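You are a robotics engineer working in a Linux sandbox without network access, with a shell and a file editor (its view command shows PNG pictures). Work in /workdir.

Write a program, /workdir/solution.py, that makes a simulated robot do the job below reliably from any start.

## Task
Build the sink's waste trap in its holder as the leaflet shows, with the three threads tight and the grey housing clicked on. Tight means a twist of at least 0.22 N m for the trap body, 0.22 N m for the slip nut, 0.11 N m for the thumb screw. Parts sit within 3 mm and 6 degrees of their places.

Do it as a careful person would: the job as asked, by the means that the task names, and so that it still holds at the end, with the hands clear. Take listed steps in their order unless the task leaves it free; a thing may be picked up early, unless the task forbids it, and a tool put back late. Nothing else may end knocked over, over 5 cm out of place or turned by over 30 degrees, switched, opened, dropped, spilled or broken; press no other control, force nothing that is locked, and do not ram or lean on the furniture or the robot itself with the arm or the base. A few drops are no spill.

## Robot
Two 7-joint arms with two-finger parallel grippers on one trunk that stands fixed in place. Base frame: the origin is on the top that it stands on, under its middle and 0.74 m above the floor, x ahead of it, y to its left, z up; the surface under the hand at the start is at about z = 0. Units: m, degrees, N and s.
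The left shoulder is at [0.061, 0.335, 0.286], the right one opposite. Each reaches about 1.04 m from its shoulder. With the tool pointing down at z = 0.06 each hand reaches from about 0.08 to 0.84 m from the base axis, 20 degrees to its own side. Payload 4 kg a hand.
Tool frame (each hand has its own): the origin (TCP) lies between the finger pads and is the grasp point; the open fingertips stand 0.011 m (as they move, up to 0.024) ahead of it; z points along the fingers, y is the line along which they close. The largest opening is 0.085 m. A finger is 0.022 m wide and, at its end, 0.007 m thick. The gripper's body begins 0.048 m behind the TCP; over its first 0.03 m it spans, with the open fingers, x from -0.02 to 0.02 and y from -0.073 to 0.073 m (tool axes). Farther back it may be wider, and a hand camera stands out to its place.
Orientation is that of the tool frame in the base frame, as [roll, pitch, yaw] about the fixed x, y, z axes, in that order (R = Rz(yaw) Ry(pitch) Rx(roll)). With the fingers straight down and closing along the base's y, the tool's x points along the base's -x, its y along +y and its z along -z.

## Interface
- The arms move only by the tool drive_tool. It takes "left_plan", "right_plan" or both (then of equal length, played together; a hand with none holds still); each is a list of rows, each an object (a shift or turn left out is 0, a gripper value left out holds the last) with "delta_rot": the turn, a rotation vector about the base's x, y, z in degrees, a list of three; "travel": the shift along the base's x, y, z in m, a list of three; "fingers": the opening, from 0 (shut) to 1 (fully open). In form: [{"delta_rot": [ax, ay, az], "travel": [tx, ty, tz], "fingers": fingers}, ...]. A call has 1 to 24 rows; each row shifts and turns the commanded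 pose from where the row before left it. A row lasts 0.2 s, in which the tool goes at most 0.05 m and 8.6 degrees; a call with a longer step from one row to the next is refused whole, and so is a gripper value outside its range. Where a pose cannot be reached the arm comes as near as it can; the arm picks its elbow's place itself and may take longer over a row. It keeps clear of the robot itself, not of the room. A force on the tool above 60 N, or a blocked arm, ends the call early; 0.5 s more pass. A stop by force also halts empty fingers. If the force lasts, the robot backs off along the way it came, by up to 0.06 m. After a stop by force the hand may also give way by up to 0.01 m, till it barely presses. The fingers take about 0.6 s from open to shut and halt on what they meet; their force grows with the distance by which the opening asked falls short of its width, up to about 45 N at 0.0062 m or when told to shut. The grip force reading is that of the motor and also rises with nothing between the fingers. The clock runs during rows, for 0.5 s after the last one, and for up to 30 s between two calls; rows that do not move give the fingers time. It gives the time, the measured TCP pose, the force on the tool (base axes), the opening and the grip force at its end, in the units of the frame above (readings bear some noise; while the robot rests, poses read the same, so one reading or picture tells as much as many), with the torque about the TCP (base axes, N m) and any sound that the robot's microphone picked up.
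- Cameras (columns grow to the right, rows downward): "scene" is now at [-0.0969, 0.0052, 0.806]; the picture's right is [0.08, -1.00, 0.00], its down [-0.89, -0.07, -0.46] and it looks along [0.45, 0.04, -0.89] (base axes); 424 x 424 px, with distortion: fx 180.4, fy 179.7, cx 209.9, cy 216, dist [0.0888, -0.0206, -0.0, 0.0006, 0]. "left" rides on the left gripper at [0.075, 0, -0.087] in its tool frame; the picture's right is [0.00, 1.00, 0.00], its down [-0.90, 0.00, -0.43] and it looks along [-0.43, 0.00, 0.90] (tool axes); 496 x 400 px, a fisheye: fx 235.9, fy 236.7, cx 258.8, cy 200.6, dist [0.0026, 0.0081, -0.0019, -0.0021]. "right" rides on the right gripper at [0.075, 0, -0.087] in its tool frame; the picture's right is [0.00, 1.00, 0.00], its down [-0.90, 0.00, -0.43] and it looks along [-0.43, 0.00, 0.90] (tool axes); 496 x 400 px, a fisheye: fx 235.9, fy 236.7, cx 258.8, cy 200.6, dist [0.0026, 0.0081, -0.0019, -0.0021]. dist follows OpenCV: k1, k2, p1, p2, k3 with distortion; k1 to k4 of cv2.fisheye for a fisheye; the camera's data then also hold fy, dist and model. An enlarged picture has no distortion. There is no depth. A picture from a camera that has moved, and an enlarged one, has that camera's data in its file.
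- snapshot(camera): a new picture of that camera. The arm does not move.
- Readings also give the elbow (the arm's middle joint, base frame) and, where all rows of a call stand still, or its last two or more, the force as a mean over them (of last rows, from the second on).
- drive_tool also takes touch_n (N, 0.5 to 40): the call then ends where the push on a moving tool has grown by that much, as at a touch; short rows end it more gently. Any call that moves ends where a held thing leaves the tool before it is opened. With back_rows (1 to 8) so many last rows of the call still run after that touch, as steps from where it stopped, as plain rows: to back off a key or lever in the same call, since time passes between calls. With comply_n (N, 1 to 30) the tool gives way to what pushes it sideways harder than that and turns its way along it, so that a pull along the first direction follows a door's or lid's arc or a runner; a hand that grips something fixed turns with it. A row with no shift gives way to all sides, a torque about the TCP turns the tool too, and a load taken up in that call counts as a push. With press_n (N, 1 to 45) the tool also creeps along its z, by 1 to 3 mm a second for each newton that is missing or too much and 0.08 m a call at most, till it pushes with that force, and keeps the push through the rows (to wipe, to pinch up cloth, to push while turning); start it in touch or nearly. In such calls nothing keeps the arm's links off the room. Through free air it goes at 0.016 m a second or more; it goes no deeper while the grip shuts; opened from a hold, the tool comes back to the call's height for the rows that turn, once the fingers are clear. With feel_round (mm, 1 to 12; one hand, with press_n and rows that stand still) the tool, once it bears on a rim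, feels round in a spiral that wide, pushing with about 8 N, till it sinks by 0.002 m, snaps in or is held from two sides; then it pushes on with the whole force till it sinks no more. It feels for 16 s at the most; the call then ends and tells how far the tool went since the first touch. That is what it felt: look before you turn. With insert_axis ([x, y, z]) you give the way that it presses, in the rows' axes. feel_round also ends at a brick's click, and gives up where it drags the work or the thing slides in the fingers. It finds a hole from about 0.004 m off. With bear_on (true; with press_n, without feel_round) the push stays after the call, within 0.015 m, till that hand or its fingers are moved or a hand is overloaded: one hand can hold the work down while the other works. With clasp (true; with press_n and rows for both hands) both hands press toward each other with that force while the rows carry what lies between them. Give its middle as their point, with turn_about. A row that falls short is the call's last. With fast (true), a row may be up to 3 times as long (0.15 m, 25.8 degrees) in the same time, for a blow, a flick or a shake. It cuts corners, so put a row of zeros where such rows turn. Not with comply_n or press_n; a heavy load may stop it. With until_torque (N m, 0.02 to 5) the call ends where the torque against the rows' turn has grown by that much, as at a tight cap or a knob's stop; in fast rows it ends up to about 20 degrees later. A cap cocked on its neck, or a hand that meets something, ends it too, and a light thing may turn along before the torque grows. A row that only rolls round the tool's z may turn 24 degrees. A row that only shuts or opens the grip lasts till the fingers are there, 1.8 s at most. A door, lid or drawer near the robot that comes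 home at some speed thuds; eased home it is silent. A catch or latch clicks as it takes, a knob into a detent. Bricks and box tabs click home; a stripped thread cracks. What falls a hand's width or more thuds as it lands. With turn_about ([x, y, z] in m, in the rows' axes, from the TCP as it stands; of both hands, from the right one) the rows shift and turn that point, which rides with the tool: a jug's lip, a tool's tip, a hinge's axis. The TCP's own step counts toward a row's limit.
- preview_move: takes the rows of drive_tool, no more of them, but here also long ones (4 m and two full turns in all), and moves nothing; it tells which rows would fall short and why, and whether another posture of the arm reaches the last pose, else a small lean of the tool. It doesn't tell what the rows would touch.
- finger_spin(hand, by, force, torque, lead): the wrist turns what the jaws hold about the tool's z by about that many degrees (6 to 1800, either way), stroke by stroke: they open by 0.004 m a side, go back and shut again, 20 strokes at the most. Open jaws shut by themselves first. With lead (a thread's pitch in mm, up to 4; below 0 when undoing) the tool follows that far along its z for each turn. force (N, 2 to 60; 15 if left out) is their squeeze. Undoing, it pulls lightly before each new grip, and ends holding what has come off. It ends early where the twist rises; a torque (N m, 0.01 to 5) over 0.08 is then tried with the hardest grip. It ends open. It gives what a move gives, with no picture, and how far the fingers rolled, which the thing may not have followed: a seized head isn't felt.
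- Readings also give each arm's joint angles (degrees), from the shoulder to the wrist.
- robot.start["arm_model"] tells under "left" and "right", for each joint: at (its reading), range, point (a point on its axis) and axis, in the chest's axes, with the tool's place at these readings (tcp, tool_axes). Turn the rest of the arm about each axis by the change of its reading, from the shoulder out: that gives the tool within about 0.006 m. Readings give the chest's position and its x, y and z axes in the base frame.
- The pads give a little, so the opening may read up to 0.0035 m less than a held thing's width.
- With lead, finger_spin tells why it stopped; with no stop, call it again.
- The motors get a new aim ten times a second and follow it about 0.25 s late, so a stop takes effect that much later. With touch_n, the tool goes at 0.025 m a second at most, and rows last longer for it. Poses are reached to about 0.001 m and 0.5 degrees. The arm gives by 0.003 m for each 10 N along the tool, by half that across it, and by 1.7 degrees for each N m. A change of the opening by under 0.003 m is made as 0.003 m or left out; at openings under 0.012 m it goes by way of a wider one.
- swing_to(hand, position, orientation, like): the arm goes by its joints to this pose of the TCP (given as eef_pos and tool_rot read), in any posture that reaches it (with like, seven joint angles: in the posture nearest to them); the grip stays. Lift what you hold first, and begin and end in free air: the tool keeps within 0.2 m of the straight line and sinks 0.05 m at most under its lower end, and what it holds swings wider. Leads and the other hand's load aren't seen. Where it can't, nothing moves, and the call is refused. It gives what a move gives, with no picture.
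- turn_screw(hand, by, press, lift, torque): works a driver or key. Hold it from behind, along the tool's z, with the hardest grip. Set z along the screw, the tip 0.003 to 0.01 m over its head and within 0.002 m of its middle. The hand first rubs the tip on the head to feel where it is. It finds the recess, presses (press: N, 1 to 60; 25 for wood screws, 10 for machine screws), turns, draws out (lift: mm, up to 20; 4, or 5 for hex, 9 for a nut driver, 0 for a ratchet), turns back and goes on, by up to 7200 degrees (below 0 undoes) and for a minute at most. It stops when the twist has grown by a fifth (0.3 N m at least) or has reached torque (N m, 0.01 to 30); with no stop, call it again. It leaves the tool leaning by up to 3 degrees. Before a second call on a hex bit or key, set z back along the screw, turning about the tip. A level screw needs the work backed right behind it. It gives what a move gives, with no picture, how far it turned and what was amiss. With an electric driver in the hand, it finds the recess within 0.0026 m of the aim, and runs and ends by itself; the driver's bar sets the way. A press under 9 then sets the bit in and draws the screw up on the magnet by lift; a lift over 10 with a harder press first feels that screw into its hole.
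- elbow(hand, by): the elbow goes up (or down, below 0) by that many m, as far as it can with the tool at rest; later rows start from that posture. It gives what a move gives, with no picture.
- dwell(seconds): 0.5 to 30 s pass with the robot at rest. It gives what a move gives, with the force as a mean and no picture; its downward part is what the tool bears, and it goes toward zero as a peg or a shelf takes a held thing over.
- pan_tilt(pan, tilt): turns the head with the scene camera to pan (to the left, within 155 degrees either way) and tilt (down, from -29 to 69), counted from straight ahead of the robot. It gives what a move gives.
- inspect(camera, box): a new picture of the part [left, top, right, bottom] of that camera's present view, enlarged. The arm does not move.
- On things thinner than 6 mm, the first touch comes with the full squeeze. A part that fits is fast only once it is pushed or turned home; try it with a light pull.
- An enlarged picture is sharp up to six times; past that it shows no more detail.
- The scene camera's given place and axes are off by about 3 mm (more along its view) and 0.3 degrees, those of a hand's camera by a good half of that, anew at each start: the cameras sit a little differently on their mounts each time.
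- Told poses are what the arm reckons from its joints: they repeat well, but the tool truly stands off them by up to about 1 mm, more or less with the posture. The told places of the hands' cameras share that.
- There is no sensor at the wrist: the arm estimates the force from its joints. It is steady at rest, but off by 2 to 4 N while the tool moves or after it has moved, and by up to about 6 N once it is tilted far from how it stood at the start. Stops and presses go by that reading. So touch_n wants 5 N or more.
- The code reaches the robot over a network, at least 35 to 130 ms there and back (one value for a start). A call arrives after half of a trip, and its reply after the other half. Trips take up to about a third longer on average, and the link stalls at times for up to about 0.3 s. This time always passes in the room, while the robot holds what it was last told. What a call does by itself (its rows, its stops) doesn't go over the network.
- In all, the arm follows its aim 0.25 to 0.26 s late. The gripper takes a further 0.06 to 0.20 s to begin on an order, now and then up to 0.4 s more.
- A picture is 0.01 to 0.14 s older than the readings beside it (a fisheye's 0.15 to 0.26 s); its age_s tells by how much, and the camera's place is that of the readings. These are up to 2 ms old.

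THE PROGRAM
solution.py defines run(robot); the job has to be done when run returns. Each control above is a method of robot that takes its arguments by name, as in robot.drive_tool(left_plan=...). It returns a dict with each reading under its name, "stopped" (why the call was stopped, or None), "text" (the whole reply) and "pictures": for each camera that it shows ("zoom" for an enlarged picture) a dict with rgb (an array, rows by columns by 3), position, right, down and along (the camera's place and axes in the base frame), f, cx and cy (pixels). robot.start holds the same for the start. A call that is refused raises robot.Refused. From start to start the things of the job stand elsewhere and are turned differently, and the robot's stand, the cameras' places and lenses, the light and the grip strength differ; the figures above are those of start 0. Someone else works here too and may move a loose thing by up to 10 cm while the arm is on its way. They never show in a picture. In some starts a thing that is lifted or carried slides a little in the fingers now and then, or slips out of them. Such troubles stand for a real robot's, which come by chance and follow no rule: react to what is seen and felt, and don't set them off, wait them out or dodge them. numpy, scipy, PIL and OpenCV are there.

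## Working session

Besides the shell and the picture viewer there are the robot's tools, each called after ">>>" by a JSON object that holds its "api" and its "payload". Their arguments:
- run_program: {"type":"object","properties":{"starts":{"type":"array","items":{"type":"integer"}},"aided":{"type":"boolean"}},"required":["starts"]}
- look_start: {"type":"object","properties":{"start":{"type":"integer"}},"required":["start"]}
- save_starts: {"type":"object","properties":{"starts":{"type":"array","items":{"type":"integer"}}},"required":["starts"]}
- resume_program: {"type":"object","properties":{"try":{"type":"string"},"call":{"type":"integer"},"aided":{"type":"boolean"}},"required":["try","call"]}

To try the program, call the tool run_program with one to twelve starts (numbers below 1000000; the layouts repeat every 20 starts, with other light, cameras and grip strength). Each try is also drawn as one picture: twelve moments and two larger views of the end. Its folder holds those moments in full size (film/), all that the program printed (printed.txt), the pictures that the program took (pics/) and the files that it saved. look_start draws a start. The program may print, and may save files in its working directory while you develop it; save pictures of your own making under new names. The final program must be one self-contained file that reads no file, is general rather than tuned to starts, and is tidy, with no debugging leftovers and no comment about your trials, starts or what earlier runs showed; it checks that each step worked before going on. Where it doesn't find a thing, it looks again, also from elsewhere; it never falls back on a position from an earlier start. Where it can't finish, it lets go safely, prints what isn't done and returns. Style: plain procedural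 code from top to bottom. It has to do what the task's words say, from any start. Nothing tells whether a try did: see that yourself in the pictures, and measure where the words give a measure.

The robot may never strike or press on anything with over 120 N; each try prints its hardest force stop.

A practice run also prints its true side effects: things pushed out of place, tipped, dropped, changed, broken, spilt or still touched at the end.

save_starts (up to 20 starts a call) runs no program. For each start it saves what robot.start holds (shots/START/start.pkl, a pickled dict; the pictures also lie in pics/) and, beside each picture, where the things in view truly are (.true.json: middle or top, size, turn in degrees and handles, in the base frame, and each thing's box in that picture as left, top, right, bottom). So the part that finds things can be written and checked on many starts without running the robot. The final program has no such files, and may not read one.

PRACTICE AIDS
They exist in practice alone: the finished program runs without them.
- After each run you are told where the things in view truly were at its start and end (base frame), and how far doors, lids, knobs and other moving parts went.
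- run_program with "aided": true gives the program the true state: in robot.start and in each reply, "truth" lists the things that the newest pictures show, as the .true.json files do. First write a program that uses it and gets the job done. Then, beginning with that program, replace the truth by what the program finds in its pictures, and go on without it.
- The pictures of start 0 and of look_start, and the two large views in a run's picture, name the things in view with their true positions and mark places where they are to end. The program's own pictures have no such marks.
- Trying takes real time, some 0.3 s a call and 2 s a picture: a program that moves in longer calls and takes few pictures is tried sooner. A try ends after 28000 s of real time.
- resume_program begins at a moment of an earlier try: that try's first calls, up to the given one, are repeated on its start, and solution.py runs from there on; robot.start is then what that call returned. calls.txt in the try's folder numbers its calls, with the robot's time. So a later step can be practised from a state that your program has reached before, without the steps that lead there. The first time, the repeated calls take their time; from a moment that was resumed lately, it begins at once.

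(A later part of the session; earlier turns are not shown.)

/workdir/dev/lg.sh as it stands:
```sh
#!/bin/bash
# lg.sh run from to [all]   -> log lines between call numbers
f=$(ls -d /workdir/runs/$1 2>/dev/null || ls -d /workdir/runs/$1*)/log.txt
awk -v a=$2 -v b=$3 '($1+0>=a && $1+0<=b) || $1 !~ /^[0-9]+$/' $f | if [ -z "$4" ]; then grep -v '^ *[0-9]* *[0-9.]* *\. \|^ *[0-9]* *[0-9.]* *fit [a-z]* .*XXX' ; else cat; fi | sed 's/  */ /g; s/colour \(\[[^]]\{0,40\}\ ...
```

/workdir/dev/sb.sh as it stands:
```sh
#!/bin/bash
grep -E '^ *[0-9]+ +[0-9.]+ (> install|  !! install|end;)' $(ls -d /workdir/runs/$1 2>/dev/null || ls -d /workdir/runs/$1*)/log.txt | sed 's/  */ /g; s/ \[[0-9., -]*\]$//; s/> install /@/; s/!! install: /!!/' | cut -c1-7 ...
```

```bash
cd /workdir/dev && cat p7.py
```

```text
# ---------------------------------------------------------------- building

# Heights of each part's lower end above the table, in mm: where it first meets the trap, where it
# may be let go, the highest at which it counts as put in, and its seat; then the part that guides it.
STEPS = {'cup': (23, 18, 14, 12, 'holder'), 'seal': (74, 74.5, 68, 57.3, 'cup'),
         'tube': (74, 41, 39.5, 37, 'cup'), 'body': (74, 69.5, 69.5, 61, 'cup'),
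         'pipe': (143, 101, 99.5, 97, 'body'), 'washer': (193, 193.5, 185, 143, 'pipe'),
         'nut': (193, 150, 149.5, 129, 'pipe'), 'housing': (193, 179, 178.5, 175, 'pipe'),
         'gasket': (221, 221.5, 220.5, 217.4, 'housing'), 'strainer': (222, 219, 215, 213, 'housing'),
         'screw': (216, 209, 208, 200, 'strainer')}
# Pitch in mm, and the twist to tighten to in N m: about twice the least that counts as tight.
THREADS = {'body': (2, 0.45), 'nut': (2, 0.42), 'screw': (1, 0.2)}
# The height of the dip tube's lower end when it hangs in the cup the wrong way up.
LUGS_UPSIDE_DOWN = 0.055
ATTEMPTS = 8


def step_of(name):
    *heights, guide = STEPS[name]
    return dict(zip(('meets', 'release', 'put', 'seat'), np.array(heights) * MM), guide=guide)


def on_axis(height, axes=np.eye(3)):
    return frame(job['poses']['holder'][:3, 3] + height * Z, axes)


def near_axis(place, within):
    return 'holder' in job['poses'] and norm((place - job['poses']['holder'][:3, 3])[:2]) < within


def in_trap(name):
    return name in STEPS and name in job['poses'] and near_axis(job['poses'][name][:3, 3], 0.012)


def put_in(name):
    pose = job['poses'].get(name)
    return in_trap(name) and high_side(name, pose) < step_of(name)['put'] and (name in RINGS or pose[2, 2] > 0.99)


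def poses_in_trap(name):
    """The poses that a part may have on the trap; a ring may also hang by one side."""
    step = step_of(name)
    centre = job['poses'][step['guide']][:3, 3] * [1, 1, 0]
    heights = np.arange(step['seat'] - 2 * MM, step['meets'] + 6 * MM, 3 * MM)
    if name == 'body':
        return [frame(centre + z * Z, about_z(yaw)) for z in heights[::2] for yaw in range(0, 360, 15)]
    poses = [frame(centre + z * Z) for z in heights]
    for tilt, sag, drift in ((16, 7.5, 0.05), (26, 6.5, 0.08), (19, 4.5, 0.16), (30, 6, 0.24)) if name in RINGS else ():
        for out, along, _ in (about_z(yaw).T for yaw in range(0, 360, 30)):
            poses.append(frame(centre + (step['meets'] - sag * MM) * Z + drift * radius_of(name) * out, turn(along, tilt)))
    return poses


def look_in_trap(hand, name):
    """Measures a part on the trap, at whatever height it sits; if it is not there, its place is forgotten."""
    def possible(pose):
        offset = pose[:3, 3] - seat[:3, 3]
        centred = norm(offset[:2]) < 3.5 * MM + 0.5 * radius_of(name) * norm(pose[:2, 2])
        return centred and offset[2] > -2.5 * MM and not (name in RINGS and buried(name, pose, others))

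    white_on_white = job['poses'].pop(name, None) is not None and name in ('body', 'nut')
    starts, others = poses_in_trap(name), [(n, job['poses'][n]) for n in job['built']]
    seat = frame([*job['poses'][step_of(name)['guide']][:2, 3], step_of(name)['seat']])
    job['last_seen'][name] = seat[:3, 3]
    shown = [(name, start) for start in starts[::3] + starts[-1:]]
    views = [close_up(hand, *shown, margin=5 * MM)]
    if name in RINGS:
        # From one side alone, a ring that hangs aslant looks much like one that lies deeper.
        views += close_up_from_aside(hand, *shown, margin=5 * MM)
    starts = [start for start in starts if has_colour(views[0], name, start, others)] or [seat]
    shifts = np.vstack([lattice(X, Y, 2.3 * MM, 0.75 * MM) + z * MM * Z for z in (-1, 0, 1)])
    freedoms = slides(X, Y, Z) + (tilts(X, Y) if name in RINGS else tilts(Z) if name == 'body' else [])
    quality, pose = best_fit(views, name, starts, shifts, lambda *_: freedoms, others, possible)
    if not good_fit(name, quality + 0.22 * white_on_white):
        raise Setback(f'the {name} is not to be seen on the trap')
    job['poses'][name] = pose
    return pose


def stand_over_trap(name, yaws=range(0, 360, 45)):
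    """Takes an empty hand to where it can see this part on the trap."""
    top = step_of(name)['meets'] + height_of(name)
    tools = [on_axis(top + lift, downward(yaw)) for lift in (0.06, 0.1) for yaw in yaws]
    hand = visit(sorted(HANDS, key=lambda h: norm((tool_of(h) - tools[0])[:3, 3])), tools)
    if not hand:
        raise Setback('no hand can get over the trap')
    return hand


def line_up(grip):
    """Brings a held part to just above the trap, by a picture that shows both."""
    hand, name = grip['hand'], grip['name']
    meets, put = step_of(name)['meets'], step_of(name)['put']
    guide = step_of(name)['guide']
    top = max(job['poses'][n][2, 3] + height_of(n) for n in ['holder', *job['built']])
    if name == 'body':
        yaws = heading(job['poses']['holder'][:3, 0]) - 71.5 + np.array([0, *np.outer(range(30, 180, 30), (1, -1)).ravel()])
    else:
        yaws = heading((tool_of(hand) @ grip['held'])[:3, 0]) + wrap(np.arange(0, 360, 30))
    low = meets if name in RINGS else put
    rise = top + 0.025 - low
    room, target, joints = put_down_option(grip, [on_axis(low, about_z(yaw)) for yaw in yaws],
                                           obstacles('holder', *job['built']), rise, 0.012)
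    if room < 1.5 * MM:
        raise Setback('there is no room for the hand at the trap')
    travel(hand, joints, shifted(target, rise * Z) @ inverse(grip['held']))
    pose = fit_held(close_up(hand, (name, tool_of(hand) @ grip['held']), margin=0.014), grip)
    place = job['poses'][guide][:2, 3]
    for gap in (0.012, 0.012, 0.012):
        tool = stood_upright(pose, [*place, meets + gap]) @ inverse(grip['held'])
        if creep(hand, shifted(tool, (tool_of(hand)[2, 3] - tool[2, 3]) * Z)) or creep(hand, tool):
            raise Setback(f'the {name} touched something on its way in')
        drive(hand, [{}] * 3)
        view = close_up(hand, (name, tool_of(hand) @ grip['held']), (guide, job['poses'][guide]), margin=3 * MM)
        before = grip['held']
        pose = fit_held(view, grip)
        others = [(name, pose), *[(n, job['poses'][n]) for n in job['built'] if n != guide]]
        quality, seen = refine([view], guide, job['poses'][guide], slides(X, Y), others, 1.5)
        if quality > 0.35 and near_axis(seen[:3, 3], 4 * MM):
            place = seen[:2, 3]
        if norm((before - grip['held'])[:3] * [0.03, 0.03, 0.03, 1]) < 2 * MM:
            break
    settle(hand, stood_upright(pose, [*place, meets + 4 * MM]) @ inverse(grip['held']), step=0.004)


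def height_held(grip):
    return (tool_of(grip['hand']) @ grip['held'])[2, 3]


def lower(grip, height):
    """Lowers a held part straight down until it touches or is at this height."""
    hand = grip['hand']
    creep(hand, shifted(tool_of(hand), (height - height_held(grip)) * Z), touch=6, step=2 * MM)
    return height_held(grip)


def find_hexagon(grip):
    """Turns the cup on the holder's rim under a light push until its foot drops in."""
    hand = grip['hand']
    way = -np.sign(joints_of(hand)[6]) * -SIDE[hand] or 1
    for _ in range(10):
        if height_held(grip) < step_of('cup')['meets'] - 2.2 * MM:
            return
        foot = (tool_of(hand) @ grip['held'])[:3, 3] - tool_of(hand)[:3, 3]
        drive(hand, [{'delta_rot': [0, 0, 1.4 * way]}] * 5, press_n=7, insert_axis=[0, 0, -1], turn_about=foot.tolist())


def set_in(grip):
    """Puts a held part on the trap, as far as it goes by itself, and lets go of it."""
    hand, name, step = grip['hand'], grip['name'], step_of(grip['name'])
    line_up(grip)
    if name in RINGS:
        tips = placed(tool_of(hand), gripper_balls(grip['width']))
        fall = min((tips[:, 2] - tips[:, 3]).min() - step['release'], height_held(grip) - step['meets'] + 2 * MM)
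        creep(hand, shifted(tool_of(hand), -fall * Z), touch=6, step=MM)
    elif lower(grip, step['seat'] - 2 * MM) > step['release']:
        if name == 'tube' and abs(height_held(grip) - LUGS_UPSIDE_DOWN) < 3 * MM:
            grip['held'] = grip['held'] @ frame(height_of(name) * Z, about_y(180))
            raise Setback('the tube is upside down')
        if name == 'cup':
            find_hexagon(grip)
        else:
            feel_for_hole(hand)
        if lower(grip, step['seat'] - 2 * MM) > step['release']:
            raise Setback(f'the {name} does not go in')
    let_go(hand, 0.05)
    look_in_trap(hand, name)


def caught_on_rim(name):
    return name in RINGS and in_trap(name) and not put_in(name) and near_axis(job['poses'][name][:3, 3], 4 * MM)


def press_down(name):
    """Pushes the side by which a ring has caught down past the rim, with the shut fingers."""
    def fingers_at(radius, height):
        return frame(centre + (bore + radius) * out + (step['meets'] + height + tip_reach(0)) * Z, tool_of(hand)[:3, :3])

    step, bore = step_of(name), SOLIDS[name][0]['corners'][:, 0].min()
    centre = job['poses'][step['guide']][:3, 3] * [1, 1, 0]
    out = unit(job['poses'][name][:3, 2] * [-1, -1, 0])
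    hand = stand_over_trap(name, heading(out) + np.array([90, -90, 70, -70, 110, -110]))
    set_fingers(hand, 0)
    settle(hand, fingers_at(2 * MM, 0.012), 0.7 * MM, 0.012)
    if not creep(hand, fingers_at(2 * MM, 0.5 * MM), touch=8, step=2 * MM):
        creep(hand, fingers_at(8 * MM, 0.5 * MM), touch=6, step=2 * MM)
        creep(hand, fingers_at(8 * MM, -5 * MM), touch=6, step=2 * MM)
    move(hand, shifted(tool_of(hand), 0.06 * Z), 0.012)
    set_fingers(hand, 0.07)
    look_in_trap(hand, name)


def free_caught_ring(name):
    for _ in range(2):
        if caught_on_rim(name):
            press_down(name)


def grip_in_trap(name, hands=HANDS):
    """Brings open fingers around a part on the trap, from straight above; gives the grip."""
    posts = obstacles(name, 'holder', *job['built'])
    grips = grip_options(name, job['poses'][name], (0,), posts, hands)
    if not grips:
        raise Setback(f'no hand can get at the {name} on the trap')
    near = [grip for grip in grips if norm(tool_of(grip['hand'])[:3, 3] - job['poses'][name][:3, 3]) < 0.25]
    grip = max(near or grips, key=lambda g: min(g['room'], 0.012) - 3e-5 * abs(g['joints'][6]))
    reach_in(grip['hand'], approach(grip))
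    return grip


def hold_housing():
    """One hand takes the housing from the side, so that it does not turn with the screw."""
    options = []
    balls, posts = gripper_balls(0.068), obstacles(*ORDER[ORDER.index('pipe'):])
    for hand in HANDS:
        for yaw in range(0, 360, 10):
            tool = pinch(job['poses']['housing'][:3, 3] + 5 * MM * Z, 0.04, downward(yaw, 89))
            outside = shifted(tool, -0.08 * tool[:3, 2])
            room, joints = posture(hand, [outside, tool], balls, posts)
            options.append((room - 0.005 * abs(tool[0, 2]), hand, joints, outside, tool))
    room, hand, joints, outside, tool = max(options, key=first)
    if room < 0:
        raise Setback('no hand can hold the housing')
    prepare_fingers(hand, 0.068)
    travel(hand, joints, outside)
    job['steadying'] = hand
    pose = job['poses']['housing']
    view = close_up(hand, ('housing', pose))
    quality, seen = refine([view], 'housing', pose, slides(X, Y), neighbours('housing', pose), 1.5)
    tool = shifted(tool, (seen - pose)[:3, 3] * (quality > 0.35))
    if creep(hand, tool, touch=10) > 3 * MM:
        raise Setback('something is in the way beside the housing')
    settle(hand, tool)
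    set_fingers(hand, 0.03)
    if abs(width_of(hand) - 0.039) > 4 * MM:
        raise Setback('the fingers did not get hold of the housing')


def release_housing():
    hand = job['steadying']
    set_fingers(hand, 0.068)
    tool = tool_of(hand)
    inside = 0.08 + (tool[:3, 3] - job['poses']['housing'][:3, 3]) @ tool[:3, 2]
    move(hand, shifted(tool, -max(inside, 0) * tool[:3, 2]), 0.012)
    job['steadying'] = None


def tighten(name):
    """Spins a threaded part down until the twist says that it is tight, and checks its height."""
    pitch, torque = THREADS[name]
    if name == 'screw':
        hold_housing()
    grip = grip_in_trap(name, [hand for hand in HANDS if hand != job['steadying']])
    hand, centre, tight = grip['hand'], tool_of(grip['hand'])[:2, 3], 0
    set_fingers(hand, grip['width'] - 5 * MM)
    if abs(width_of(hand) - grip['width']) > 3.5 * MM:
        del job['poses'][name]
        raise Setback(f'the fingers did not get hold of the {name}')
    lowest = tool_of(hand)[2, 3] - job['poses'][name][2, 3] + step_of(name)['seat']
    for _ in range(9):
        reply = act('finger_spin', hand=hand, by=720, force=20, torque=torque, lead=pitch)
        tool = tool_of(hand)
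        if reply['stopped'] and 'torque asked' not in reply['stopped']:
            raise Setback(f"the {name} could not be turned: {reply['stopped']}")
        tight = tight + 1 if reply['stopped'] else 0
        if tight == 2:
            break
        settle(hand, frame([*centre, max(tool[2, 3], lowest)], aligning(tool[:3, 2], -Z) @ tool[:3, :3]))
    set_fingers(hand, opening_for(grip['width']))
    move(hand, backed(tool_of(hand), 0.06), 0.012, rest=3)
    height = look_in_trap(hand, name)[2, 3]
    if job['steadying']:
        park(hand)
        release_housing()
    if tight < 2 or height > step_of(name)['seat'] + 2.5 * MM:
        raise Setback(f'the {name} is not tight yet')


def click_housing():
    """Pushes the housing down on the pipe with the shut fingers on its hub, until it is heard to click."""
    hand, heard = stand_over_trap('housing'), None
    hub = apply(look_in_trap(hand, 'housing'), SOLIDS['housing'][1]['corners'][:, 1].max() * Z)
    tool = frame(hub + tip_reach(0) * Z, tool_of(hand)[:3, :3])
    set_fingers(hand, 0)
    settle(hand, shifted(tool, 0.025 * Z), MM)
    if creep(hand, shifted(tool, -3 * MM * Z), touch=6, step=2 * MM) > 7 * MM:
        raise Setback('something is in the way over the housing')
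    for push in (15, 22, 30, 38):
        heard = heard or drive(hand, [{}] * 6, press_n=push, insert_axis=[0, 0, -1]).get('heard')
    move(hand, shifted(tool, 0.07 * Z), 0.012)
    set_fingers(hand, 0.07)
    height = look_in_trap(hand, 'housing')[2, 3]
    job['pushes'] += 1
    if height > step_of('housing')['seat'] + 2 * MM or not (heard or job['pushes'] > 1):
        raise Setback('the housing has not clicked on')


def clear_site(names):
    """Moves the loose parts that the growing trap would shut in."""
    for name in names:
        if name in job['poses'] and not job['load'] and name not in job['cleared'] and shut_in(name):
            regrip(name)
        job['cleared'].add(name)


def install(name):
    if name in ('cup', 'body'):
        clear_site(['body'] if name == 'cup' else ORDER[ORDER.index('pipe'):])
    if job['setbacks'] and name not in THREADS and in_trap(name):
        job['last_seen'][name] = job['poses'].pop(name)[:3, 3]
    locate(name)
    free_caught_ring(name)
    if not put_in(name):
        set_in(fetch(name))
        free_caught_ring(name)
    if not put_in(name):
        raise Setback(f'the {name} sits too high')
    if name in THREADS:
        tighten(name)
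    elif name == 'housing':
        click_housing()
    if name in RINGS:
        job['poses'][name] = frame([*job['poses'][step_of(name)['guide']][:2, 3], step_of(name)['seat']])
    job['built'].append(name)


def persist(step, *arguments):
    """Does a step, and after each setback backs off and tries again."""
    for attempt in range(ATTEMPTS):
        job['setbacks'] = attempt
        try:
            step(*arguments)
            return True
        except Setback as trouble:
            print(f'Setback: {trouble}.')
            withdraw()
    return False


def begin(robot):
    job.update(robot=robot, now=robot.start, mount={camera: np.eye(4) for camera in (*HANDS, 'scene')}, lens={},
               poses={}, clutter=np.zeros((0, 5)), bystanders=np.zeros((0, 5)), rail=np.zeros((0, 5)), load={}, steadying=None, built=[],
               handled=set(), unproven=set(), cleared=set(), doubts=[], last_seen={}, pushes=0,
               setbacks=0, chance=np.random.default_rng(0))
    for hand in HANDS:
        lens = job['lens'][hand] = view_of(robot.start['pictures'][hand], hand)
        lens['on_tool'] = inverse(tool_of(hand)) @ lens['told']
        tone = tones(lens['rgb']).reshape(-1, 3)
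        lens['table'] = np.median(tone[(tone[:, 1] > 0.03) & (tone[:, 2] > 0.12)], 0)


def clear_the_view():
    """Draws both hands back from over the work and swings them aside."""
    rows = [{'travel': [-0.03, 0, 0.03]}] * 3
    act('drive_tool', left_plan=rows, right_plan=rows)
    for hand in HANDS:
        swing_along(hand, PARKED)


def leave_off():
    """Puts down what is still held and takes the hands aside."""
    for hand in list(job['load']):
        put_down(hand)
    for hand in HANDS:
        park(hand)


def set_down_here():
    """Lowers what is still held until it bears on something, and lets go of it there."""
    for hand in list(job['load']):
        tool = tool_of(hand)
        creep(hand, shifted(tool, -tool[2, 3] * Z), touch=6)
        let_go(hand)


def run(robot):
    begin(robot)
    if persist(clear_the_view) and persist(get_bearings):
        for name in ORDER:
            if not persist(install, name):
                break
    if not persist(leave_off):
        persist(set_down_here)
    left = [name for name in ORDER if name not in job['built']]
    print('Not done: ' + ', '.join(left) + '.' if left else 'The trap is built, tight and clicked on.')
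```

```bash
cd /workdir/dev && ./sb.sh 059_start44; ls /workdir/runs/059_start44 | head -20; wc -l /workdir/runs/059_start44/log.txt; cat /workdir/runs/059_start44/printed.txt | tail
```

```text
55@cup;91@seal;123@tube;147@body;224@pipe;252@washer;284@nut;333@housing;341 !!the housing is not where it was seen;343@housing;526 !!the housing is nowhere to be seen;526@housing;549 !!no hand can get at the housing;549@housing;772 !!the housing is nowhere to be seen;772@housing;860@gasket;897@strainer;927@screw;934 !!the screw is not where it was seen;936@screw;1059 end; real 2143 cpu 517;
calls.txt
film
film.png
job_0055_cup.pkl
job_0091_seal.pkl
job_0123_tube.pkl
job_0147_body.pkl
job_0224_pipe.pkl
job_0252_washer.pkl
job_0284_nut.pkl
job_0333_housing.pkl
job_0343_housing.pkl
job_0526_housing.pkl
job_0549_housing.pkl
job_0772_housing.pkl
job_0860_gasket.pkl
job_0897_strainer.pkl
job_0927_screw.pkl
job_0936_screw.pkl
log.txt
1555 /workdir/runs/059_start44/log.txt
Setback: the housing is not where it was seen.
Setback: the housing is nowhere to be seen.
Setback: no hand can get at the housing.
Setback: the housing is nowhere to be seen.
Setback: the screw is not where it was seen.
The trap is built, tight and clicked on.
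```

```bash
cd /workdir/dev && W=170 ./lg.sh 059_start44 333 560 | head -230
```

```text
 333 802.2 fit1 nut q=0.58 [295.9 -99.1 129.0] tilt 0.0 yaw 0 | TRUE [298.0 -100.0 141.0] tilt 0 yaw -28.0 z [129.0 153.0] err [-2.1 0.9 0.1]
 333 802.2 < look_in_trap [295.9 -99.1 129.0] tilt 0.0 yaw 0 
 333 802.2 > install housing
 333 802.2 > pick_up housing right lean 15 w 57.8 room 15.3
 340 825.7 > look_at right housing
 341 825.7 fit1 housing q=0.09 [385.6 267.4 0.0] tilt 0.0 yaw 0 | TRUE [261.0 286.0 23.0] tilt 0 yaw 28.0 z [0.0 46.0] err [124.6 -18.6 0.0]
 341 825.7 !! look_at: the housing is not where it was seen 
 341 825.7 !! pick_up: the housing is not where it was seen 
 341 825.7 !! install: the housing is not where it was seen 
 341 825.7 > withdraw 
 343 832.0 > install housing
 343 832.0 > look_where_left housing
 343 832.0 > search housing
 343 832.0 > look_down 
 349 848.5 found housing [253.5 287.2 0.0] tilt 0.0 yaw 0
 349 848.5 missing []
 349 848.5 > study housing
 350 851.3 > study housing
 357 872.4 fit2 housing q=0.00 [263.6 318.7 -5.6] tilt 12.1 yaw 1 | TRUE [90.0 258.0 23.0] tilt 0 yaw -76.0 z [0.0 46.0] err [176.8 57.0 -6.1]
 357 872.4 > study housing
 363 906.5 fit2 housing q=0.17 [248.4 272.2 45.4] tilt 57.1 yaw 18 | TRUE [80.0 255.0 23.0] tilt 0 yaw -77.0 z [0.0 46.0] err [187.4 14.0 34.9]
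 363 906.5 > survey 
 374 917.4 found screw [305.4 219.5 10.1] tilt 90.0 yaw -103
 374 917.4 missing ['block', 'housing']
 374 917.4 > study housing
 384 950.0 fit2 housing q=0.19 [-1.1 126.6 0.7] tilt 9.1 yaw 0 | TRUE [79.0 255.0 23.0] tilt 0 yaw -78.0 z [0.0 46.0] err [-78.8 -131.8 0.4]
 384 950.0 > look_down 
 391 972.2 missing ['block', 'housing']
 391 972.2 > look_down 
 396 989.7 missing ['block', 'housing']
 396 989.7 > study housing
 405 1012.7 fit2 housing q=0.07 [332.4 -197.0 32.8] tilt 58.5 yaw 4 | TRUE [79.0 255.0 23.0] tilt 0 yaw -78.0 z [0.0 46.0] err [252.6 -432.4 21.8]
 405 1012.7 > study housing
 411 1022.1 fit2 housing q=0.00 [335.7 -173.1 -7.6] tilt 5.2 yaw 0 | TRUE [79.0 255.0 23.0] tilt 0 yaw -78.0 z [0.0 46.0] err [257.0 -426.1 -7.7]
 411 1022.1 > study screw
 420 1045.7 fit2 screw q=0.12 [298.6 196.7 6.8] tilt 85.4 yaw 103 | TRUE [352.0 159.0 8.0] tilt 75 yaw -177.0 z [-8.0 24.0] err [-57.8 57.7 0.5]
 420 1045.7 > look_down 
 424 1052.9 found screw [328.5 166.4 10.1] tilt 90.0 yaw -18
 424 1052.9 missing ['block', 'housing']
 424 1052.9 > study strainer
 432 1069.8 fit2 strainer q=0.71 [5.3 117.9 -0.9] tilt 0.3 yaw 0 | TRUE [7.0 117.0 6.0] tilt 0 yaw -80.0 z [0.0 12.0] err [-1.7 0.9 -0.8]
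 432 1069.8 > look_down 
 437 1081.7 missing ['block', 'housing']
 437 1081.7 > look_down 
 443 1102.3 missing ['block', 'housing']
 443 1102.3 > study housing
 451 1116.1 fit2 housing q=0.00 [268.1 -82.5 -7.8] tilt 8.7 yaw 0 | TRUE [79.0 255.0 23.0] tilt 0 yaw -78.0 z [0.0 46.0] err [186.5 -335.2 -8.1]
 451 1116.1 > study housing
 461 1128.4 fit2 housing q=0.00 [267.4 -83.9 -6.3] tilt 8.6 yaw 1 | TRUE [79.0 255.0 23.0] tilt 0 yaw -78.0 z [0.0 46.0] err [186.2 -336.3 -6.6]
 461 1128.4 > look_down 
 466 1135.5 missing ['block', 'housing']
 466 1135.5 > look_down 
 472 1154.8 missing ['block', 'housing']
 472 1154.8 > study housing
 480 1167.0 fit2 housing q=0.00 [-3.3 127.4 -2.3] tilt 8.8 yaw 0 | TRUE [79.0 255.0 23.0] tilt 0 yaw -78.0 z [0.0 46.0] err [-79.9 -130.2 -2.6]
 480 1167.0 > study housing
 491 1192.2 fit2 housing q=0.00 [7.2 122.9 -3.1] tilt 14.1 yaw -1 | TRUE [79.0 255.0 23.0] tilt 0 yaw -78.0 z [0.0 46.0] err [-74.8 -136.8 -3.7]
 491 1192.2 > look_down 
 496 1200.0 missing ['block', 'housing']
 496 1200.0 > look_down 
 502 1219.2 missing ['block', 'housing']
 502 1219.2 > look_down 
 507 1239.0 missing ['block', 'housing']
 507 1239.0 > study housing
 515 1259.9 fit2 housing q=0.16 [386.6 -479.0 12.9] tilt 14.9 yaw -1 | TRUE [79.0 255.0 23.0] tilt 0 yaw -78.0 z [0.0 46.0] err [305.5 -739.5 12.1]
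 515 1259.9 > look_down 
 520 1273.8 missing ['block', 'housing']
 520 1273.8 > look_down 
 526 1292.0 missing ['block', 'housing']
 526 1292.0 !! install: the housing is nowhere to be seen 
 526 1292.0 > withdraw 
 526 1292.0 > install housing
 526 1292.0 > look_where_left housing
 526 1292.0 > search housing
 526 1292.0 > look_down 
 530 1297.1 found block [233.1 185.5 0.0] tilt 0.0 yaw 3
 530 1297.1 missing ['housing']
 530 1297.1 > survey 
 541 1310.1 found housing [76.7 253.2 0.0] tilt 0.0 yaw 0
 541 1310.1 missing []
 541 1310.1 > study housing
 549 1340.8 fit2 housing q=0.60 [75.8 255.2 -0.2] tilt 2.1 yaw -0 | TRUE [79.0 255.0 23.0] tilt 0 yaw -78.0 z [0.0 46.0] err [-2.4 0.4 -0.2]
 549 1340.8 fit2 housing q=0.60 [75.8 255.2 -0.2] tilt 2.0 yaw -8 | TRUE [79.0 255.0 23.0] tilt 0 yaw -78.0 z [0.0 46.0] err [-2.4 0.4 -0.2]
 549 1340.8 fit2 housing q=0.60 [75.8 255.2 -0.2] tilt 2.1 yaw -0 | TRUE [79.0 255.0 23.0] tilt 0 yaw -78.0 z [0.0 46.0] err [-2.4 0.4 -0.2]
 549 1340.8 fit2 housing q=0.60 [75.5 255.2 -0.1] tilt 2.5 yaw 11 | TRUE [79.0 255.0 23.0] tilt 0 yaw -78.0 z [0.0 46.0] err [-2.5 0.4 -0.1]
 549 1340.8 > regrip housing
 549 1340.8 !! regrip: no hand can get at the housing 
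 549 1340.8 !! install: no hand can get at the housing 
 549 1340.8 > withdraw 
 549 1340.8 > install housing
 549 1340.8 > look_where_left housing
 549 1340.8 > search housing
 549 1340.8 > look_down 
 553 1365.0 missing ['housing']
 553 1365.0 > survey 
```

View /workdir/runs/059_start44/film.png

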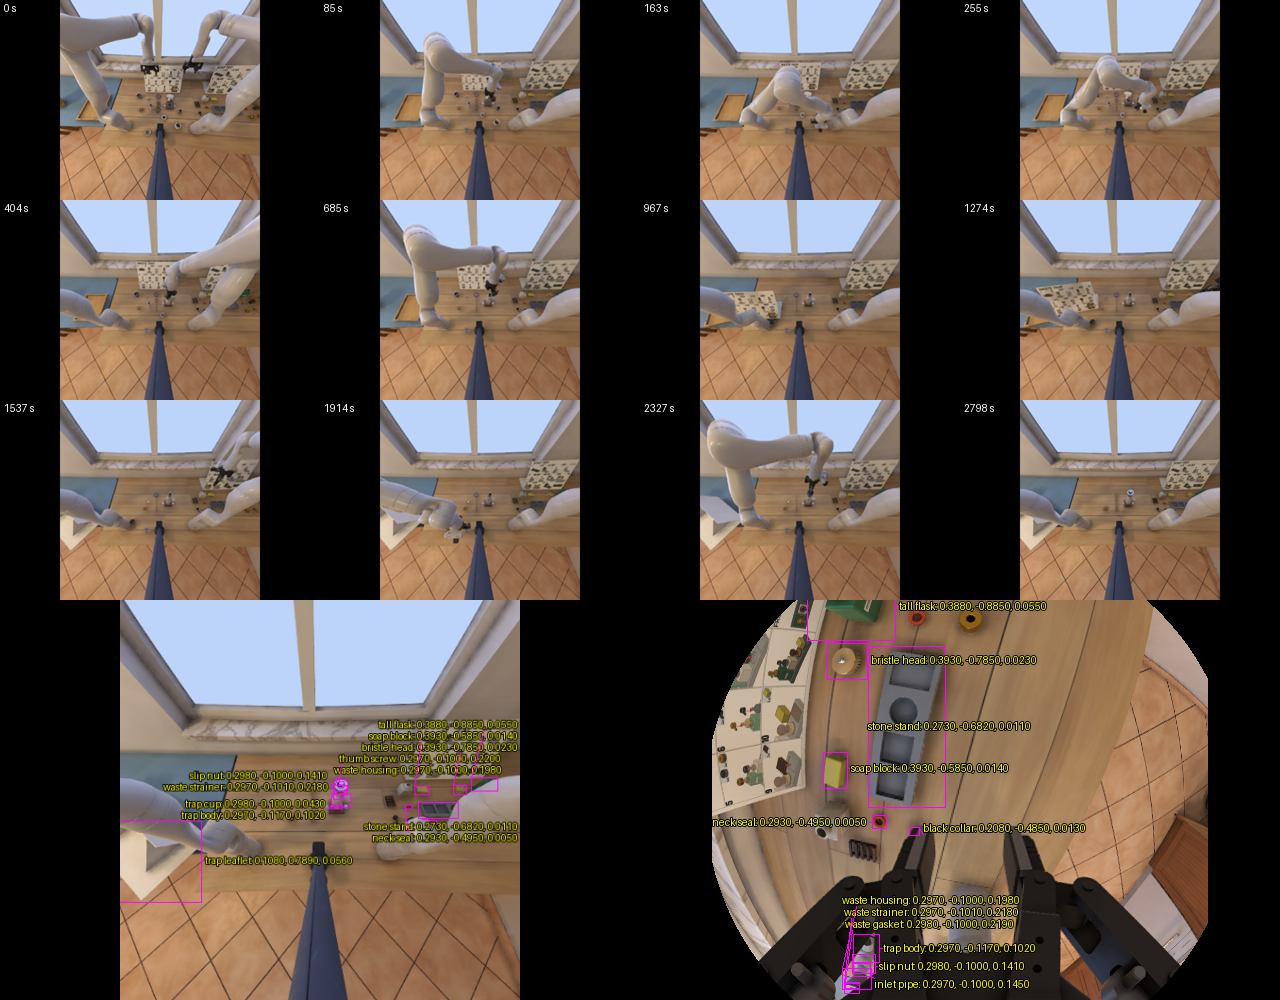

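```bash
cd /workdir/dev && W=260 ./lg.sh 059_start44 333 366 all | head -90; sed -n 333,366p ../runs/059_start44/calls.txt | cut -c1-330
```

```text
 333 802.2 . inspec - {'camera': 'left', 'box': [183, 159, 339, 314]}
 333 802.2 fit1 nut q=0.58 [295.9 -99.1 129.0] tilt 0.0 yaw 0 | TRUE [298.0 -100.0 141.0] tilt 0 yaw -28.0 z [129.0 153.0] err [-2.1 0.9 0.1]
 333 802.2 < look_in_trap [295.9 -99.1 129.0] tilt 0.0 yaw 0 
 333 802.2 > install housing
 333 802.2 > pick_up housing right lean 15 w 57.8 room 15.3
 334 805.0 . drive_ r 1r f=75.8 -> [157.7 -693.4 309.0] F[ 2.7 0.7 -2. ] w75.9 j7 1 cpu 1.8
 335 808.1 . swing_ l -> [301.8 -106.7 420.3] F[-0.2 -0.8 -0.1] w68.4 j7 148
 336 812.5 . swing_ l -> [506.1 384.5 369.2] F[ 0.5 -1.5 -2.1] w68.4 j7 74
 337 816.9 . swing_ l -> [156.9 693.6 309.2] F[ 0.6 -2.8 -0.4] w68.4 j7 1
 338 820.5 . swing_ r -> [618.7 -398.8 255.1] F[ 1.8 1.1 -0.7] w75.9 j7 56
 339 824.0 . swing_ r -> [422.2 254.6 166.7] F[ 16.9 -12.6 47.6] w75.9 j7 112
 340 825.7 . drive_ r 3r -> [420.7 256.2 167.1] F[ 2.9 -0.2 -0.2] w75.9 j7 113 STOP r3 the arm was blocked (hand on something outside); the commanded pose is now the measured one
 340 825.7 > look_at right housing
 341 825.7 . inspec - {'camera': 'right', 'box': [200, 140, 289, 229]}
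 341 825.7 fit1 housing q=0.09 [385.6 267.4 0.0] tilt 0.0 yaw 0 | TRUE [261.0 286.0 23.0] tilt 0 yaw 28.0 z [0.0 46.0] err [124.6 -18.6 0.0]
 341 825.7 !! look_at: the housing is not where it was seen 
 341 825.7 !! pick_up: the housing is not where it was seen 
 341 825.7 !! install: the housing is not where it was seen 
 341 825.7 > withdraw 
 342 826.7 . drive_ r 1r f=75.9 -> [421.7 254.9 166.7] F[ 0.3 1.2 -1.6] w75.9 j7 112
 343 832.0 . drive_ r 13r {'touch_n': 15} -> [426.8 250.5 225.9] F[-0.2 2. -1.3] w75.9 j7 108
 343 832.0 > install housing
 343 832.0 > look_where_left housing
 343 832.0 > search housing
 343 832.0 > look_down 
 344 835.6 . swing_ r -> [649.4 -356.3 314.7] F[ 1.2 1.4 -2.2] w75.9 j7 54
 345 839.0 . swing_ r -> [157.1 -693.3 309.3] F[ 2.6 0.7 -0.4] w75.9 j7 1
 346 847.3 . swing_ l -> [469.5 257.9 333.2] F[-0.2 0.2 0.2] w68.4 j7 151
 347 848.5 . drive_ l 3r -> [469.5 258.1 333.2] F[-0.2 0. 0.2] w68.4 j7 151
 348 848.5 . snapsh - {'camera': 'left'}
 349 848.5 . inspec - {'camera': 'left', 'box': [150, 0, 368, 218]}
 349 848.5 found housing [253.5 287.2 0.0] tilt 0.0 yaw 0
 349 848.5 missing []
 349 848.5 > study housing
 350 851.3 . swing_ l -> [400.6 277.2 231.2] F[ 1.4 -1.4 0.8] w78.8 j7 138 STOP stopped (left hand): the force on the tool passed its limit at 94 N (the readings are from after the stop); the commanded pose is now the measured one
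 350 851.3 > study housing
 351 853.2 . swing_ l -> [334.6 284.8 164.7] F[12.7 -3.8 29.6] w75.9 j7 136
 352 854.4 . drive_ l 3r -> [334.1 284.9 164.7] F[11.1 -3.7 31.2] w75.9 j7 136
 353 854.4 . inspec - {'camera': 'left', 'box': [196, 33, 321, 157]}
 354 855.9 . swing_ l -> [347.8 287.5 189.8] F[ 0.5 -1. 0.4] w75.9 j7 140
 355 871.2 . swing_ l -> [248.5 286.7 152.9] F[ 1.1 -1.4 -0.9] w75.9 j7 -151
 356 872.4 . drive_ l 3r -> [248.5 286.7 152.9] F[ 1.1 -1.6 -0.7] w75.9 j7 -151
 357 872.4 . inspec - {'camera': 'left', 'box': [201, 119, 321, 240]}
 357 872.4 fit2 housing q=0.00 [263.6 318.7 -5.6] tilt 12.1 yaw 1 | TRUE [90.0 258.0 23.0] tilt 0 yaw -76.0 z [0.0 46.0] err [176.8 57.0 -6.1]
 357 872.4 > study housing
 358 889.0 . swing_ l -> [311.9 340.3 153.3] F[ 0.5 -1.2 -1.1] w75.9 j7 137
 359 890.1 . drive_ l 3r -> [311.9 340.3 153.3] F[ 0.3 -1.1 -1.2] w75.9 j7 137
 360 890.1 . inspec - {'camera': 'left', 'box': [204, 40, 316, 153]}
 361 905.4 . swing_ l -> [253.7 287.7 152.6] F[ 0.2 -1.8 0. ] w75.9 j7 -150
 362 906.5 . drive_ l 3r -> [253.8 287.6 152.6] F[ 0.3 -2. -0.1] w75.9 j7 -150
 363 906.5 . inspec - {'camera': 'left', 'box': [200, 120, 320, 240]}
 363 906.5 fit2 housing q=0.17 [248.4 272.2 45.4] tilt 57.1 yaw 18 | TRUE [80.0 255.0 23.0] tilt 0 yaw -77.0 z [0.0 46.0] err [187.4 14.0 34.9]
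 363 906.5 > survey 
 364 916.4 . swing_ l -> [157.2 694.0 308.7] F[-0.1 -2.1 0. ] w75.9 j7 -0
 365 917.4 . pan_ti - {'pan': 0, 'tilt': 63}
 366 917.4 . snapsh - {'camera': 'scene'}
333 802.2 s inspect
334 805.0 s drive_tool
335 808.1 s swing_to
336 812.5 s swing_to
337 816.9 s swing_to
338 820.5 s swing_to
339 824.0 s swing_to
340 825.7 s drive_tool
341 825.7 s inspect
342 826.7 s drive_tool
343 832.0 s drive_tool
344 835.6 s swing_to
345 839.0 s swing_to
346 847.3 s swing_to
347 848.5 s drive_tool
348 848.5 s snapshot
349 848.5 s inspect
350 851.3 s swing_to
351 853.2 s swing_to
352 854.4 s drive_tool
353 854.4 s inspect
354 855.9 s swing_to
355 871.2 s swing_to
356 872.4 s drive_tool
357 872.4 s inspect
358 889.0 s swing_to
359 890.1 s drive_tool
360 890.1 s inspect
361 905.4 s swing_to
362 906.5 s drive_tool
363 906.6 s inspect
364 916.4 s swing_to
365 917.4 s pan_tilt
366 917.4 s snapshot
```

```bash
cd /workdir/dev && cat log.py lib.py
```

```text
# ======== development logging
import pickle, time, os, traceback
np.set_printoptions(precision=4, suppress=True, linewidth=200)
TN = {'cup':'trap cup','seal':'cup seal','tube':'dip tube','pipe':'inlet pipe','washer':'pipe washer','gasket':'waste gasket','strainer':'waste strainer','body':'trap body','nut':'slip nut','housing':'waste housing','screw':'thumb screw','block':'screw block'}
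L = {'n': 0, 'truth': {}, 'file': None, 'depth': 0, 'cpu': time.process_time(), 'k': 0}
def log(*a):
    if L['file'] is None: L['file'] = open('log.txt', 'w')
    print(f"{L['n']:4d} {job['now'].get('t', 0):7.1f} " + '  ' * L['depth'] + ' '.join(str(x) for x in a), file=L['file'], flush=True)
def mm(v): return '[' + ' '.join(f'{x * 1000:.1f}' for x in v) + ']'
def ps(p): return f"{mm(p[:3, 3])} tilt {angle_between(p[:3, 2], Z):.1f} yaw {heading(p[:3, 0]):.0f}"
def tr(name, pose=None):
    t = L['truth'].get(TN.get(name))
    if not t or t[0] < L['n']: return ''
    t = t[1]
    d = '' if pose is None else ' err ' + mm(middle_of(name, pose) - t['centre'])
    return f"| TRUE {mm(t['centre'])} tilt {t['tilt']} yaw {t['yaw']} z {mm(t['foot_top_z'])}{d}"
_act = act
def act(name, **arguments):
    cpu = time.process_time() - L['cpu']
    try: r = _act(name, **arguments)
    except Setback as e:
        log('REFUSED', name, e); raise
    L['n'] += 1; L['cpu'] = time.process_time()
    for t in r.get('truth') or []: L['truth'][t['name']] = (L['n'], t)
    hand = arguments.get('hand') or ('left' if 'left_plan' in arguments else 'right' if 'right_plan' in arguments else None)
    opts = {k: (np.round(v, 3).tolist() if isinstance(v, list) else v) for k, v in arguments.items() if k not in ('left_plan', 'right_plan', 'hand', 'position', 'orientation', 'like')}
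    rows = arguments.get('left_plan') or arguments.get('right_plan')
    s = f". {name[:6]} {(hand or '-')[0]} " + (f"{len(rows)}r " if rows else '') + (f"f={rows[0]['fingers'] * 85:.1f} " if rows and 'fingers' in rows[0] else '') + (str(opts) if opts else '')
    if hand: s += f" -> {mm(r[hand + '_eef_pos'])} F{np.round(r[hand + '_wrist_force'], 1)} w{r[hand + '_gripper_width'] * 1000:.1f} j7 {r[hand + '_joint angles'][6]:.0f}"
    if r.get('stopped'): s += f" STOP {r['stopped']}"
    if r.get('heard'): s += f" HEARD {r['heard']}"
    extra = [l for l in r.get('text', '').split('\n') if l and not l.startswith(('t:', 'left', 'right', 'chest', 'head', 'stopped', 'heard'))]
    if name in ('finger_spin',) or 'feel_round' in arguments or 'until_torque' in arguments: s += f" M{r[hand + '_moment']} {extra}"
    if cpu > 1.5: s += f' cpu {cpu:.1f}'
    log(s)
    return r
def picture(tag, view, items):
    L['k'] += 1
    name = f"v{L['n']:04d}_{tag}"
    im = np.ascontiguousarray(view['rgb'][:, :, ::-1]).astype(np.uint8)
    meta = {k: x for k, x in view.items() if isinstance(k, str) and k not in ('rgb', 'tones', *SHADES)}
    meta.update(png=cv2.imencode('.png', im)[1], items=items, table=job['lens'][view['camera']]['table'], tool=tool_of(view['camera']), width=width_of(view['camera']), truth={k: t for k, (n, t) in L['truth'].items() if n == L['n']}, poses=dict(job['poses']), built=list(job['built']))
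    pickle.dump(meta, open(name + '.pkl', 'wb'))
    for n, pose, others in items:
        p, w = visible_edges(view, n, pose, others, 2.5 * MM)
        for u in project(view, apply(pose, p)): cv2.circle(im, tuple(int(round(x * 8)) for x in u), 7, (0, 255, 0), -1, cv2.LINE_AA, 3)
    cv2.putText(im, name, (4, 16), 0, 0.55, (0, 0, 255), 2)
    cv2.imwrite(name + '.jpg', im)
_best_fit = best_fit
def best_fit(views, name, starts, shifts, freedoms, others=(), possible=lambda p: True):
    q, pose = _best_fit(views, name, starts, shifts, freedoms, others, possible)
    if not L.get('held'):
        log(f'fit{len(views)} {name} q={q:.2f}', ps(pose), tr(name, pose))
        for k, view in enumerate(views): picture(name + ['', '_b'][k], view, [(name, pose, others)])
    return q, pose
_has_colour = has_colour
def has_colour(view, name, pose, others=()):
    if name not in RINGS: return True
    points = apply(pose, skin_points(view, name, pose))
    points = points[unhidden(points, view['pose'][:3, 3], others, view['boxes'])]
    L.setdefault('col', []).append(round(float(sample(likeness(view, COLOURS[name]), project(view, points)).mean()), 2) if len(points) > 3 else -1)
    return _has_colour(view, name, pose, others)
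_fit_held = fit_held
def fit_held(view, grip):
    before = tool_of(grip['hand']) @ grip['held']
    pose = before
    try:
        L['held'] = True; pose = _fit_held(view, grip)
        q = refine([view], grip['name'], pose, slides(Z), (), 0.5)[0]
        log(f"held {grip['name']} q={q:.2f}", ps(pose), 'moved', mm(pose[:3, 3] - before[:3, 3]), tr(grip['name'], pose))
        return pose
    finally:
        L['held'] = False; picture('held_' + grip['name'], view, [(grip['name'], pose, ())])
def traced(fn, show=lambda *a: '', result=lambda r: ''):
    def wrapper(*a, **k):
        log(f'> {fn.__name__}', show(*a))
        L['depth'] += 1; L['col'] = []
        try: r = fn(*a, **k)
        except Setback as e:
            log(f'!! {fn.__name__}: {e}', L['col'][:30] or ''); raise
        finally: L['depth'] -= 1
        if result(r): log(f'< {fn.__name__}', result(r), ('colour ' + str(L['col'][:30])) if L['col'] and fn.__name__.startswith('look') else '')
        return r
    return wrapper
def gs(g): return f"{g['name']} {g['hand']} lean {lean_of(g['held']):.0f} w {g['width'] * 1000:.1f} room {g['room'] * 1000:.1f}"
def strs(*a): return ' '.join(gs(x) if isinstance(x, dict) and 'held' in x else x if isinstance(x, str) else '' for x in a)
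for _n in 'study search survey look_where_left look_down get_bearings pick_up put_down regrip withdraw line_up find_hexagon set_in press_down grip_in_trap hold_housing release_housing tighten click_housing leave_off let_go stand_over_trap'.split():
    if _n in globals(): globals()[_n] = traced(globals()[_n], strs)
look_at = traced(look_at, strs, ps); look_in_trap = traced(look_in_trap, strs, ps)
calibrate = traced(calibrate, strs, lambda r: ps(r) + ' mounts ' + ' '.join(mm(job['mount'][h][:3, 3]) + str(Rotation.from_matrix(job['mount'][h][:3, :3]).as_rotvec(degrees=True).round(2)) for h in HANDS))
lower = traced(lower, strs, lambda r: f'{r * 1000:.1f}')
_travel = travel
def travel(hand, joints, pose=None):
    grip = job['load'].get(hand); salt, *drops = open('/workdir/dev/inject.txt').read().split()
    if grip and grip['name'] in drops and grip['name'] not in job.setdefault('dropped', set()):
        rng = np.random.default_rng([int(salt), ORDER.index(grip['name']), int(1e3 * job['poses']['holder'][0, 3]), int(1e3 * (1 + job['poses']['holder'][1, 3]))])
        share, early = rng.uniform(0.05, 0.95), rng.random() < 0.4
        if early or near_axis(forward(hand, joints)[2][:3, 3], 0.05):
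            job['dropped'].add(grip['name']); park(other(hand))
            way = [joints_of(hand), *find_way(hand, joints, tool_balls(hand), obstacles())]
            ends = np.cumsum([np.abs(b - a).max() + 1 for a, b in zip(way, way[1:])]); k = int(np.searchsorted(ends, share * ends[-1]))
            for stop in way[1:k + 1]: swing_along(hand, stop)
            swing_along(hand, way[k + 1] + (way[k] - way[k + 1]) * (ends[k] - share * ends[-1]) / (ends[k] - (ends[k - 1] if k else 0)))
            log('DROP', grip['name'], ps(tool_of(hand) @ grip['held']))
            v = rng.normal(0, 0.008, 3) * [1, 1, 0]
            drive(hand, [{'fingers': min(1, (grip['width'] + 0.014) / 0.085), 'travel': v.tolist()}] + [{'travel': v.tolist()}] + [{}] * 3); squeeze(grip)
            raise Setback('injected drop')
    return _travel(hand, joints, pose)
_identify = identify
def identify(view):
    before = set(job['poses']); _identify(view)
    for n in job['poses']:
        if n not in before: log('found', n, ps(job['poses'][n]))
    log('missing', missing())
_install = traced(install, strs)
def slim(v): return {k: x for k, x in v.items() if isinstance(k, str)} if isinstance(v, dict) else v
def install(name):
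    state = {k: v for k, v in job.items() if k not in ('robot', 'now', 'overview')}
    state['now'] = {k: v for k, v in job['now'].items() if k != 'pictures'}
    if L.get('ov') is not job['overview']:
        L['ov'] = job['overview']; L['ovf'] = os.path.abspath(f"overview_{L['n']}.pkl")
        pickle.dump({k: (x.astype(np.float16) if getattr(x, 'ndim', 0) > 1 and x.size > 1000 and x.dtype.kind == 'f' and k != 'table' else x) for k, x in slim(job['overview']).items() if k not in SHADES and k != 'table'} | {'corner': job['overview']['table'][0, 0]}, open(L['ovf'], 'wb'))
    pickle.dump((L['n'], name, state, os.path.basename(L['ovf'])), open(f"job_{L['n']:04d}_{name}.pkl", 'wb'))
    return _install(name)
def restore(path):
    n, name, state, ovf = pickle.load(open(path, 'rb'))
    job.update(setbacks=0, chance=np.random.default_rng(0), bystanders=state['clutter'], unproven=set()); job.update(state); L['n'] = n
    ov = pickle.load(open(os.path.join(os.path.dirname(path), ovf), 'rb'))
    ov = {k: (x.astype(np.float32) if getattr(x, 'dtype', None) == np.float16 else x) for k, x in ov.items()}
    h, w = ov['shown'].shape; c = ov.pop('corner')
    ov['table'] = np.dstack([*np.meshgrid(c[0] - CELL * np.arange(h), c[1] - CELL * np.arange(w), indexing='ij'), np.zeros((h, w))])
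    job['overview'] = dict(ov, boxes=())
    return name
_run = run
def run(robot):
    t0 = time.time()
    try:
        if robot.start['t'] > 0:
            job['robot'] = robot
            import glob
            folder = open('/workdir/dev/resume.txt').read().strip()
            files = [f for pattern in folder.split() for f in sorted(glob.glob(pattern + '/job_*.pkl'))]
            def off(f):
                now = pickle.load(open(f, 'rb'))[2]['now']
                return 0.01 * abs(now['t'] - robot.start['t']) + sum(norm(np.subtract(now[h + '_eef_pos'], robot.start[h + '_eef_pos'])) for h in HANDS)
            f = min(files, key=off)
            begun = restore(f); job['now'] = {**job['now'], **robot.start}; log('resumed', f)
            for name in ORDER[ORDER.index(begun):]:
                if not persist(install, name) or name in open('/workdir/dev/until.txt').read().split(): break
            persist(leave_off); print('built', job['built'])
        else: _run(robot)
    except Exception:
        log(traceback.format_exc()); print(traceback.format_exc()[-600:])
    log('end; real', round(time.time() - t0), 'cpu', round(time.process_time()))
import sys, glob, pickle, os, time
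os.chdir('/tmp')
src = ''.join(open(f).read() for f in sorted(glob.glob('/workdir/dev/p[0-9].py')))
exec(compile(src, 'prog', 'exec'))
np.set_printoptions(precision=4, suppress=True, linewidth=200)
_l = open('/workdir/dev/log.py').read()
exec(_l[_l.index('TN = '):_l.index('L = {')]); L = {}
exec(_l[_l.index('def mm('):_l.index('def tr(')]); exec(_l[_l.index('def restore('):_l.index('_run = run')])
def rundir(k): return glob.glob(f'/workdir/runs/{k}*')[0]
def load_job(k, n=0):
    fs = sorted(glob.glob(rundir(k) + '/job_*.pkl')); f = [f for f in fs if int(os.path.basename(f)[4:8]) <= n] or fs[:1]
    return restore(f[-1])
def load_view(f):
    v = pickle.load(open(f, 'rb')); v['rgb'] = cv2.imdecode(v.pop('png'), 1)[:, :, ::-1].astype(np.float32)
    v['tones'] = tones(cv2.GaussianBlur(v['rgb'], (0, 0), 1.0)) - v['table']; return v
def overlay(view, items, scale=1):
    im = cv2.resize(np.ascontiguousarray(view['rgb'][:, :, ::-1]).astype(np.uint8), None, fx=scale, fy=scale, interpolation=cv2.INTER_CUBIC)
    for name, pose, others, boxes in items:
        p, w = visible_edges(view, name, pose, others, 2 * MM)
        for u in (project(view, apply(pose, p)) + .5) * scale - .5: cv2.circle(im, tuple(int(round(x * 8)) for x in u), 6, (0, 255, 0), -1, cv2.LINE_AA, 3)
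    return im
import json
def load_pic(k, tag, camera):
    f = glob.glob(rundir(k) + f'/pics/{tag}_*.json')[0]
    p = json.load(open(f)); p['rgb'] = cv2.imread(f[:-4] + 'png')[:, :, ::-1]
    return view_of(p, camera)
```

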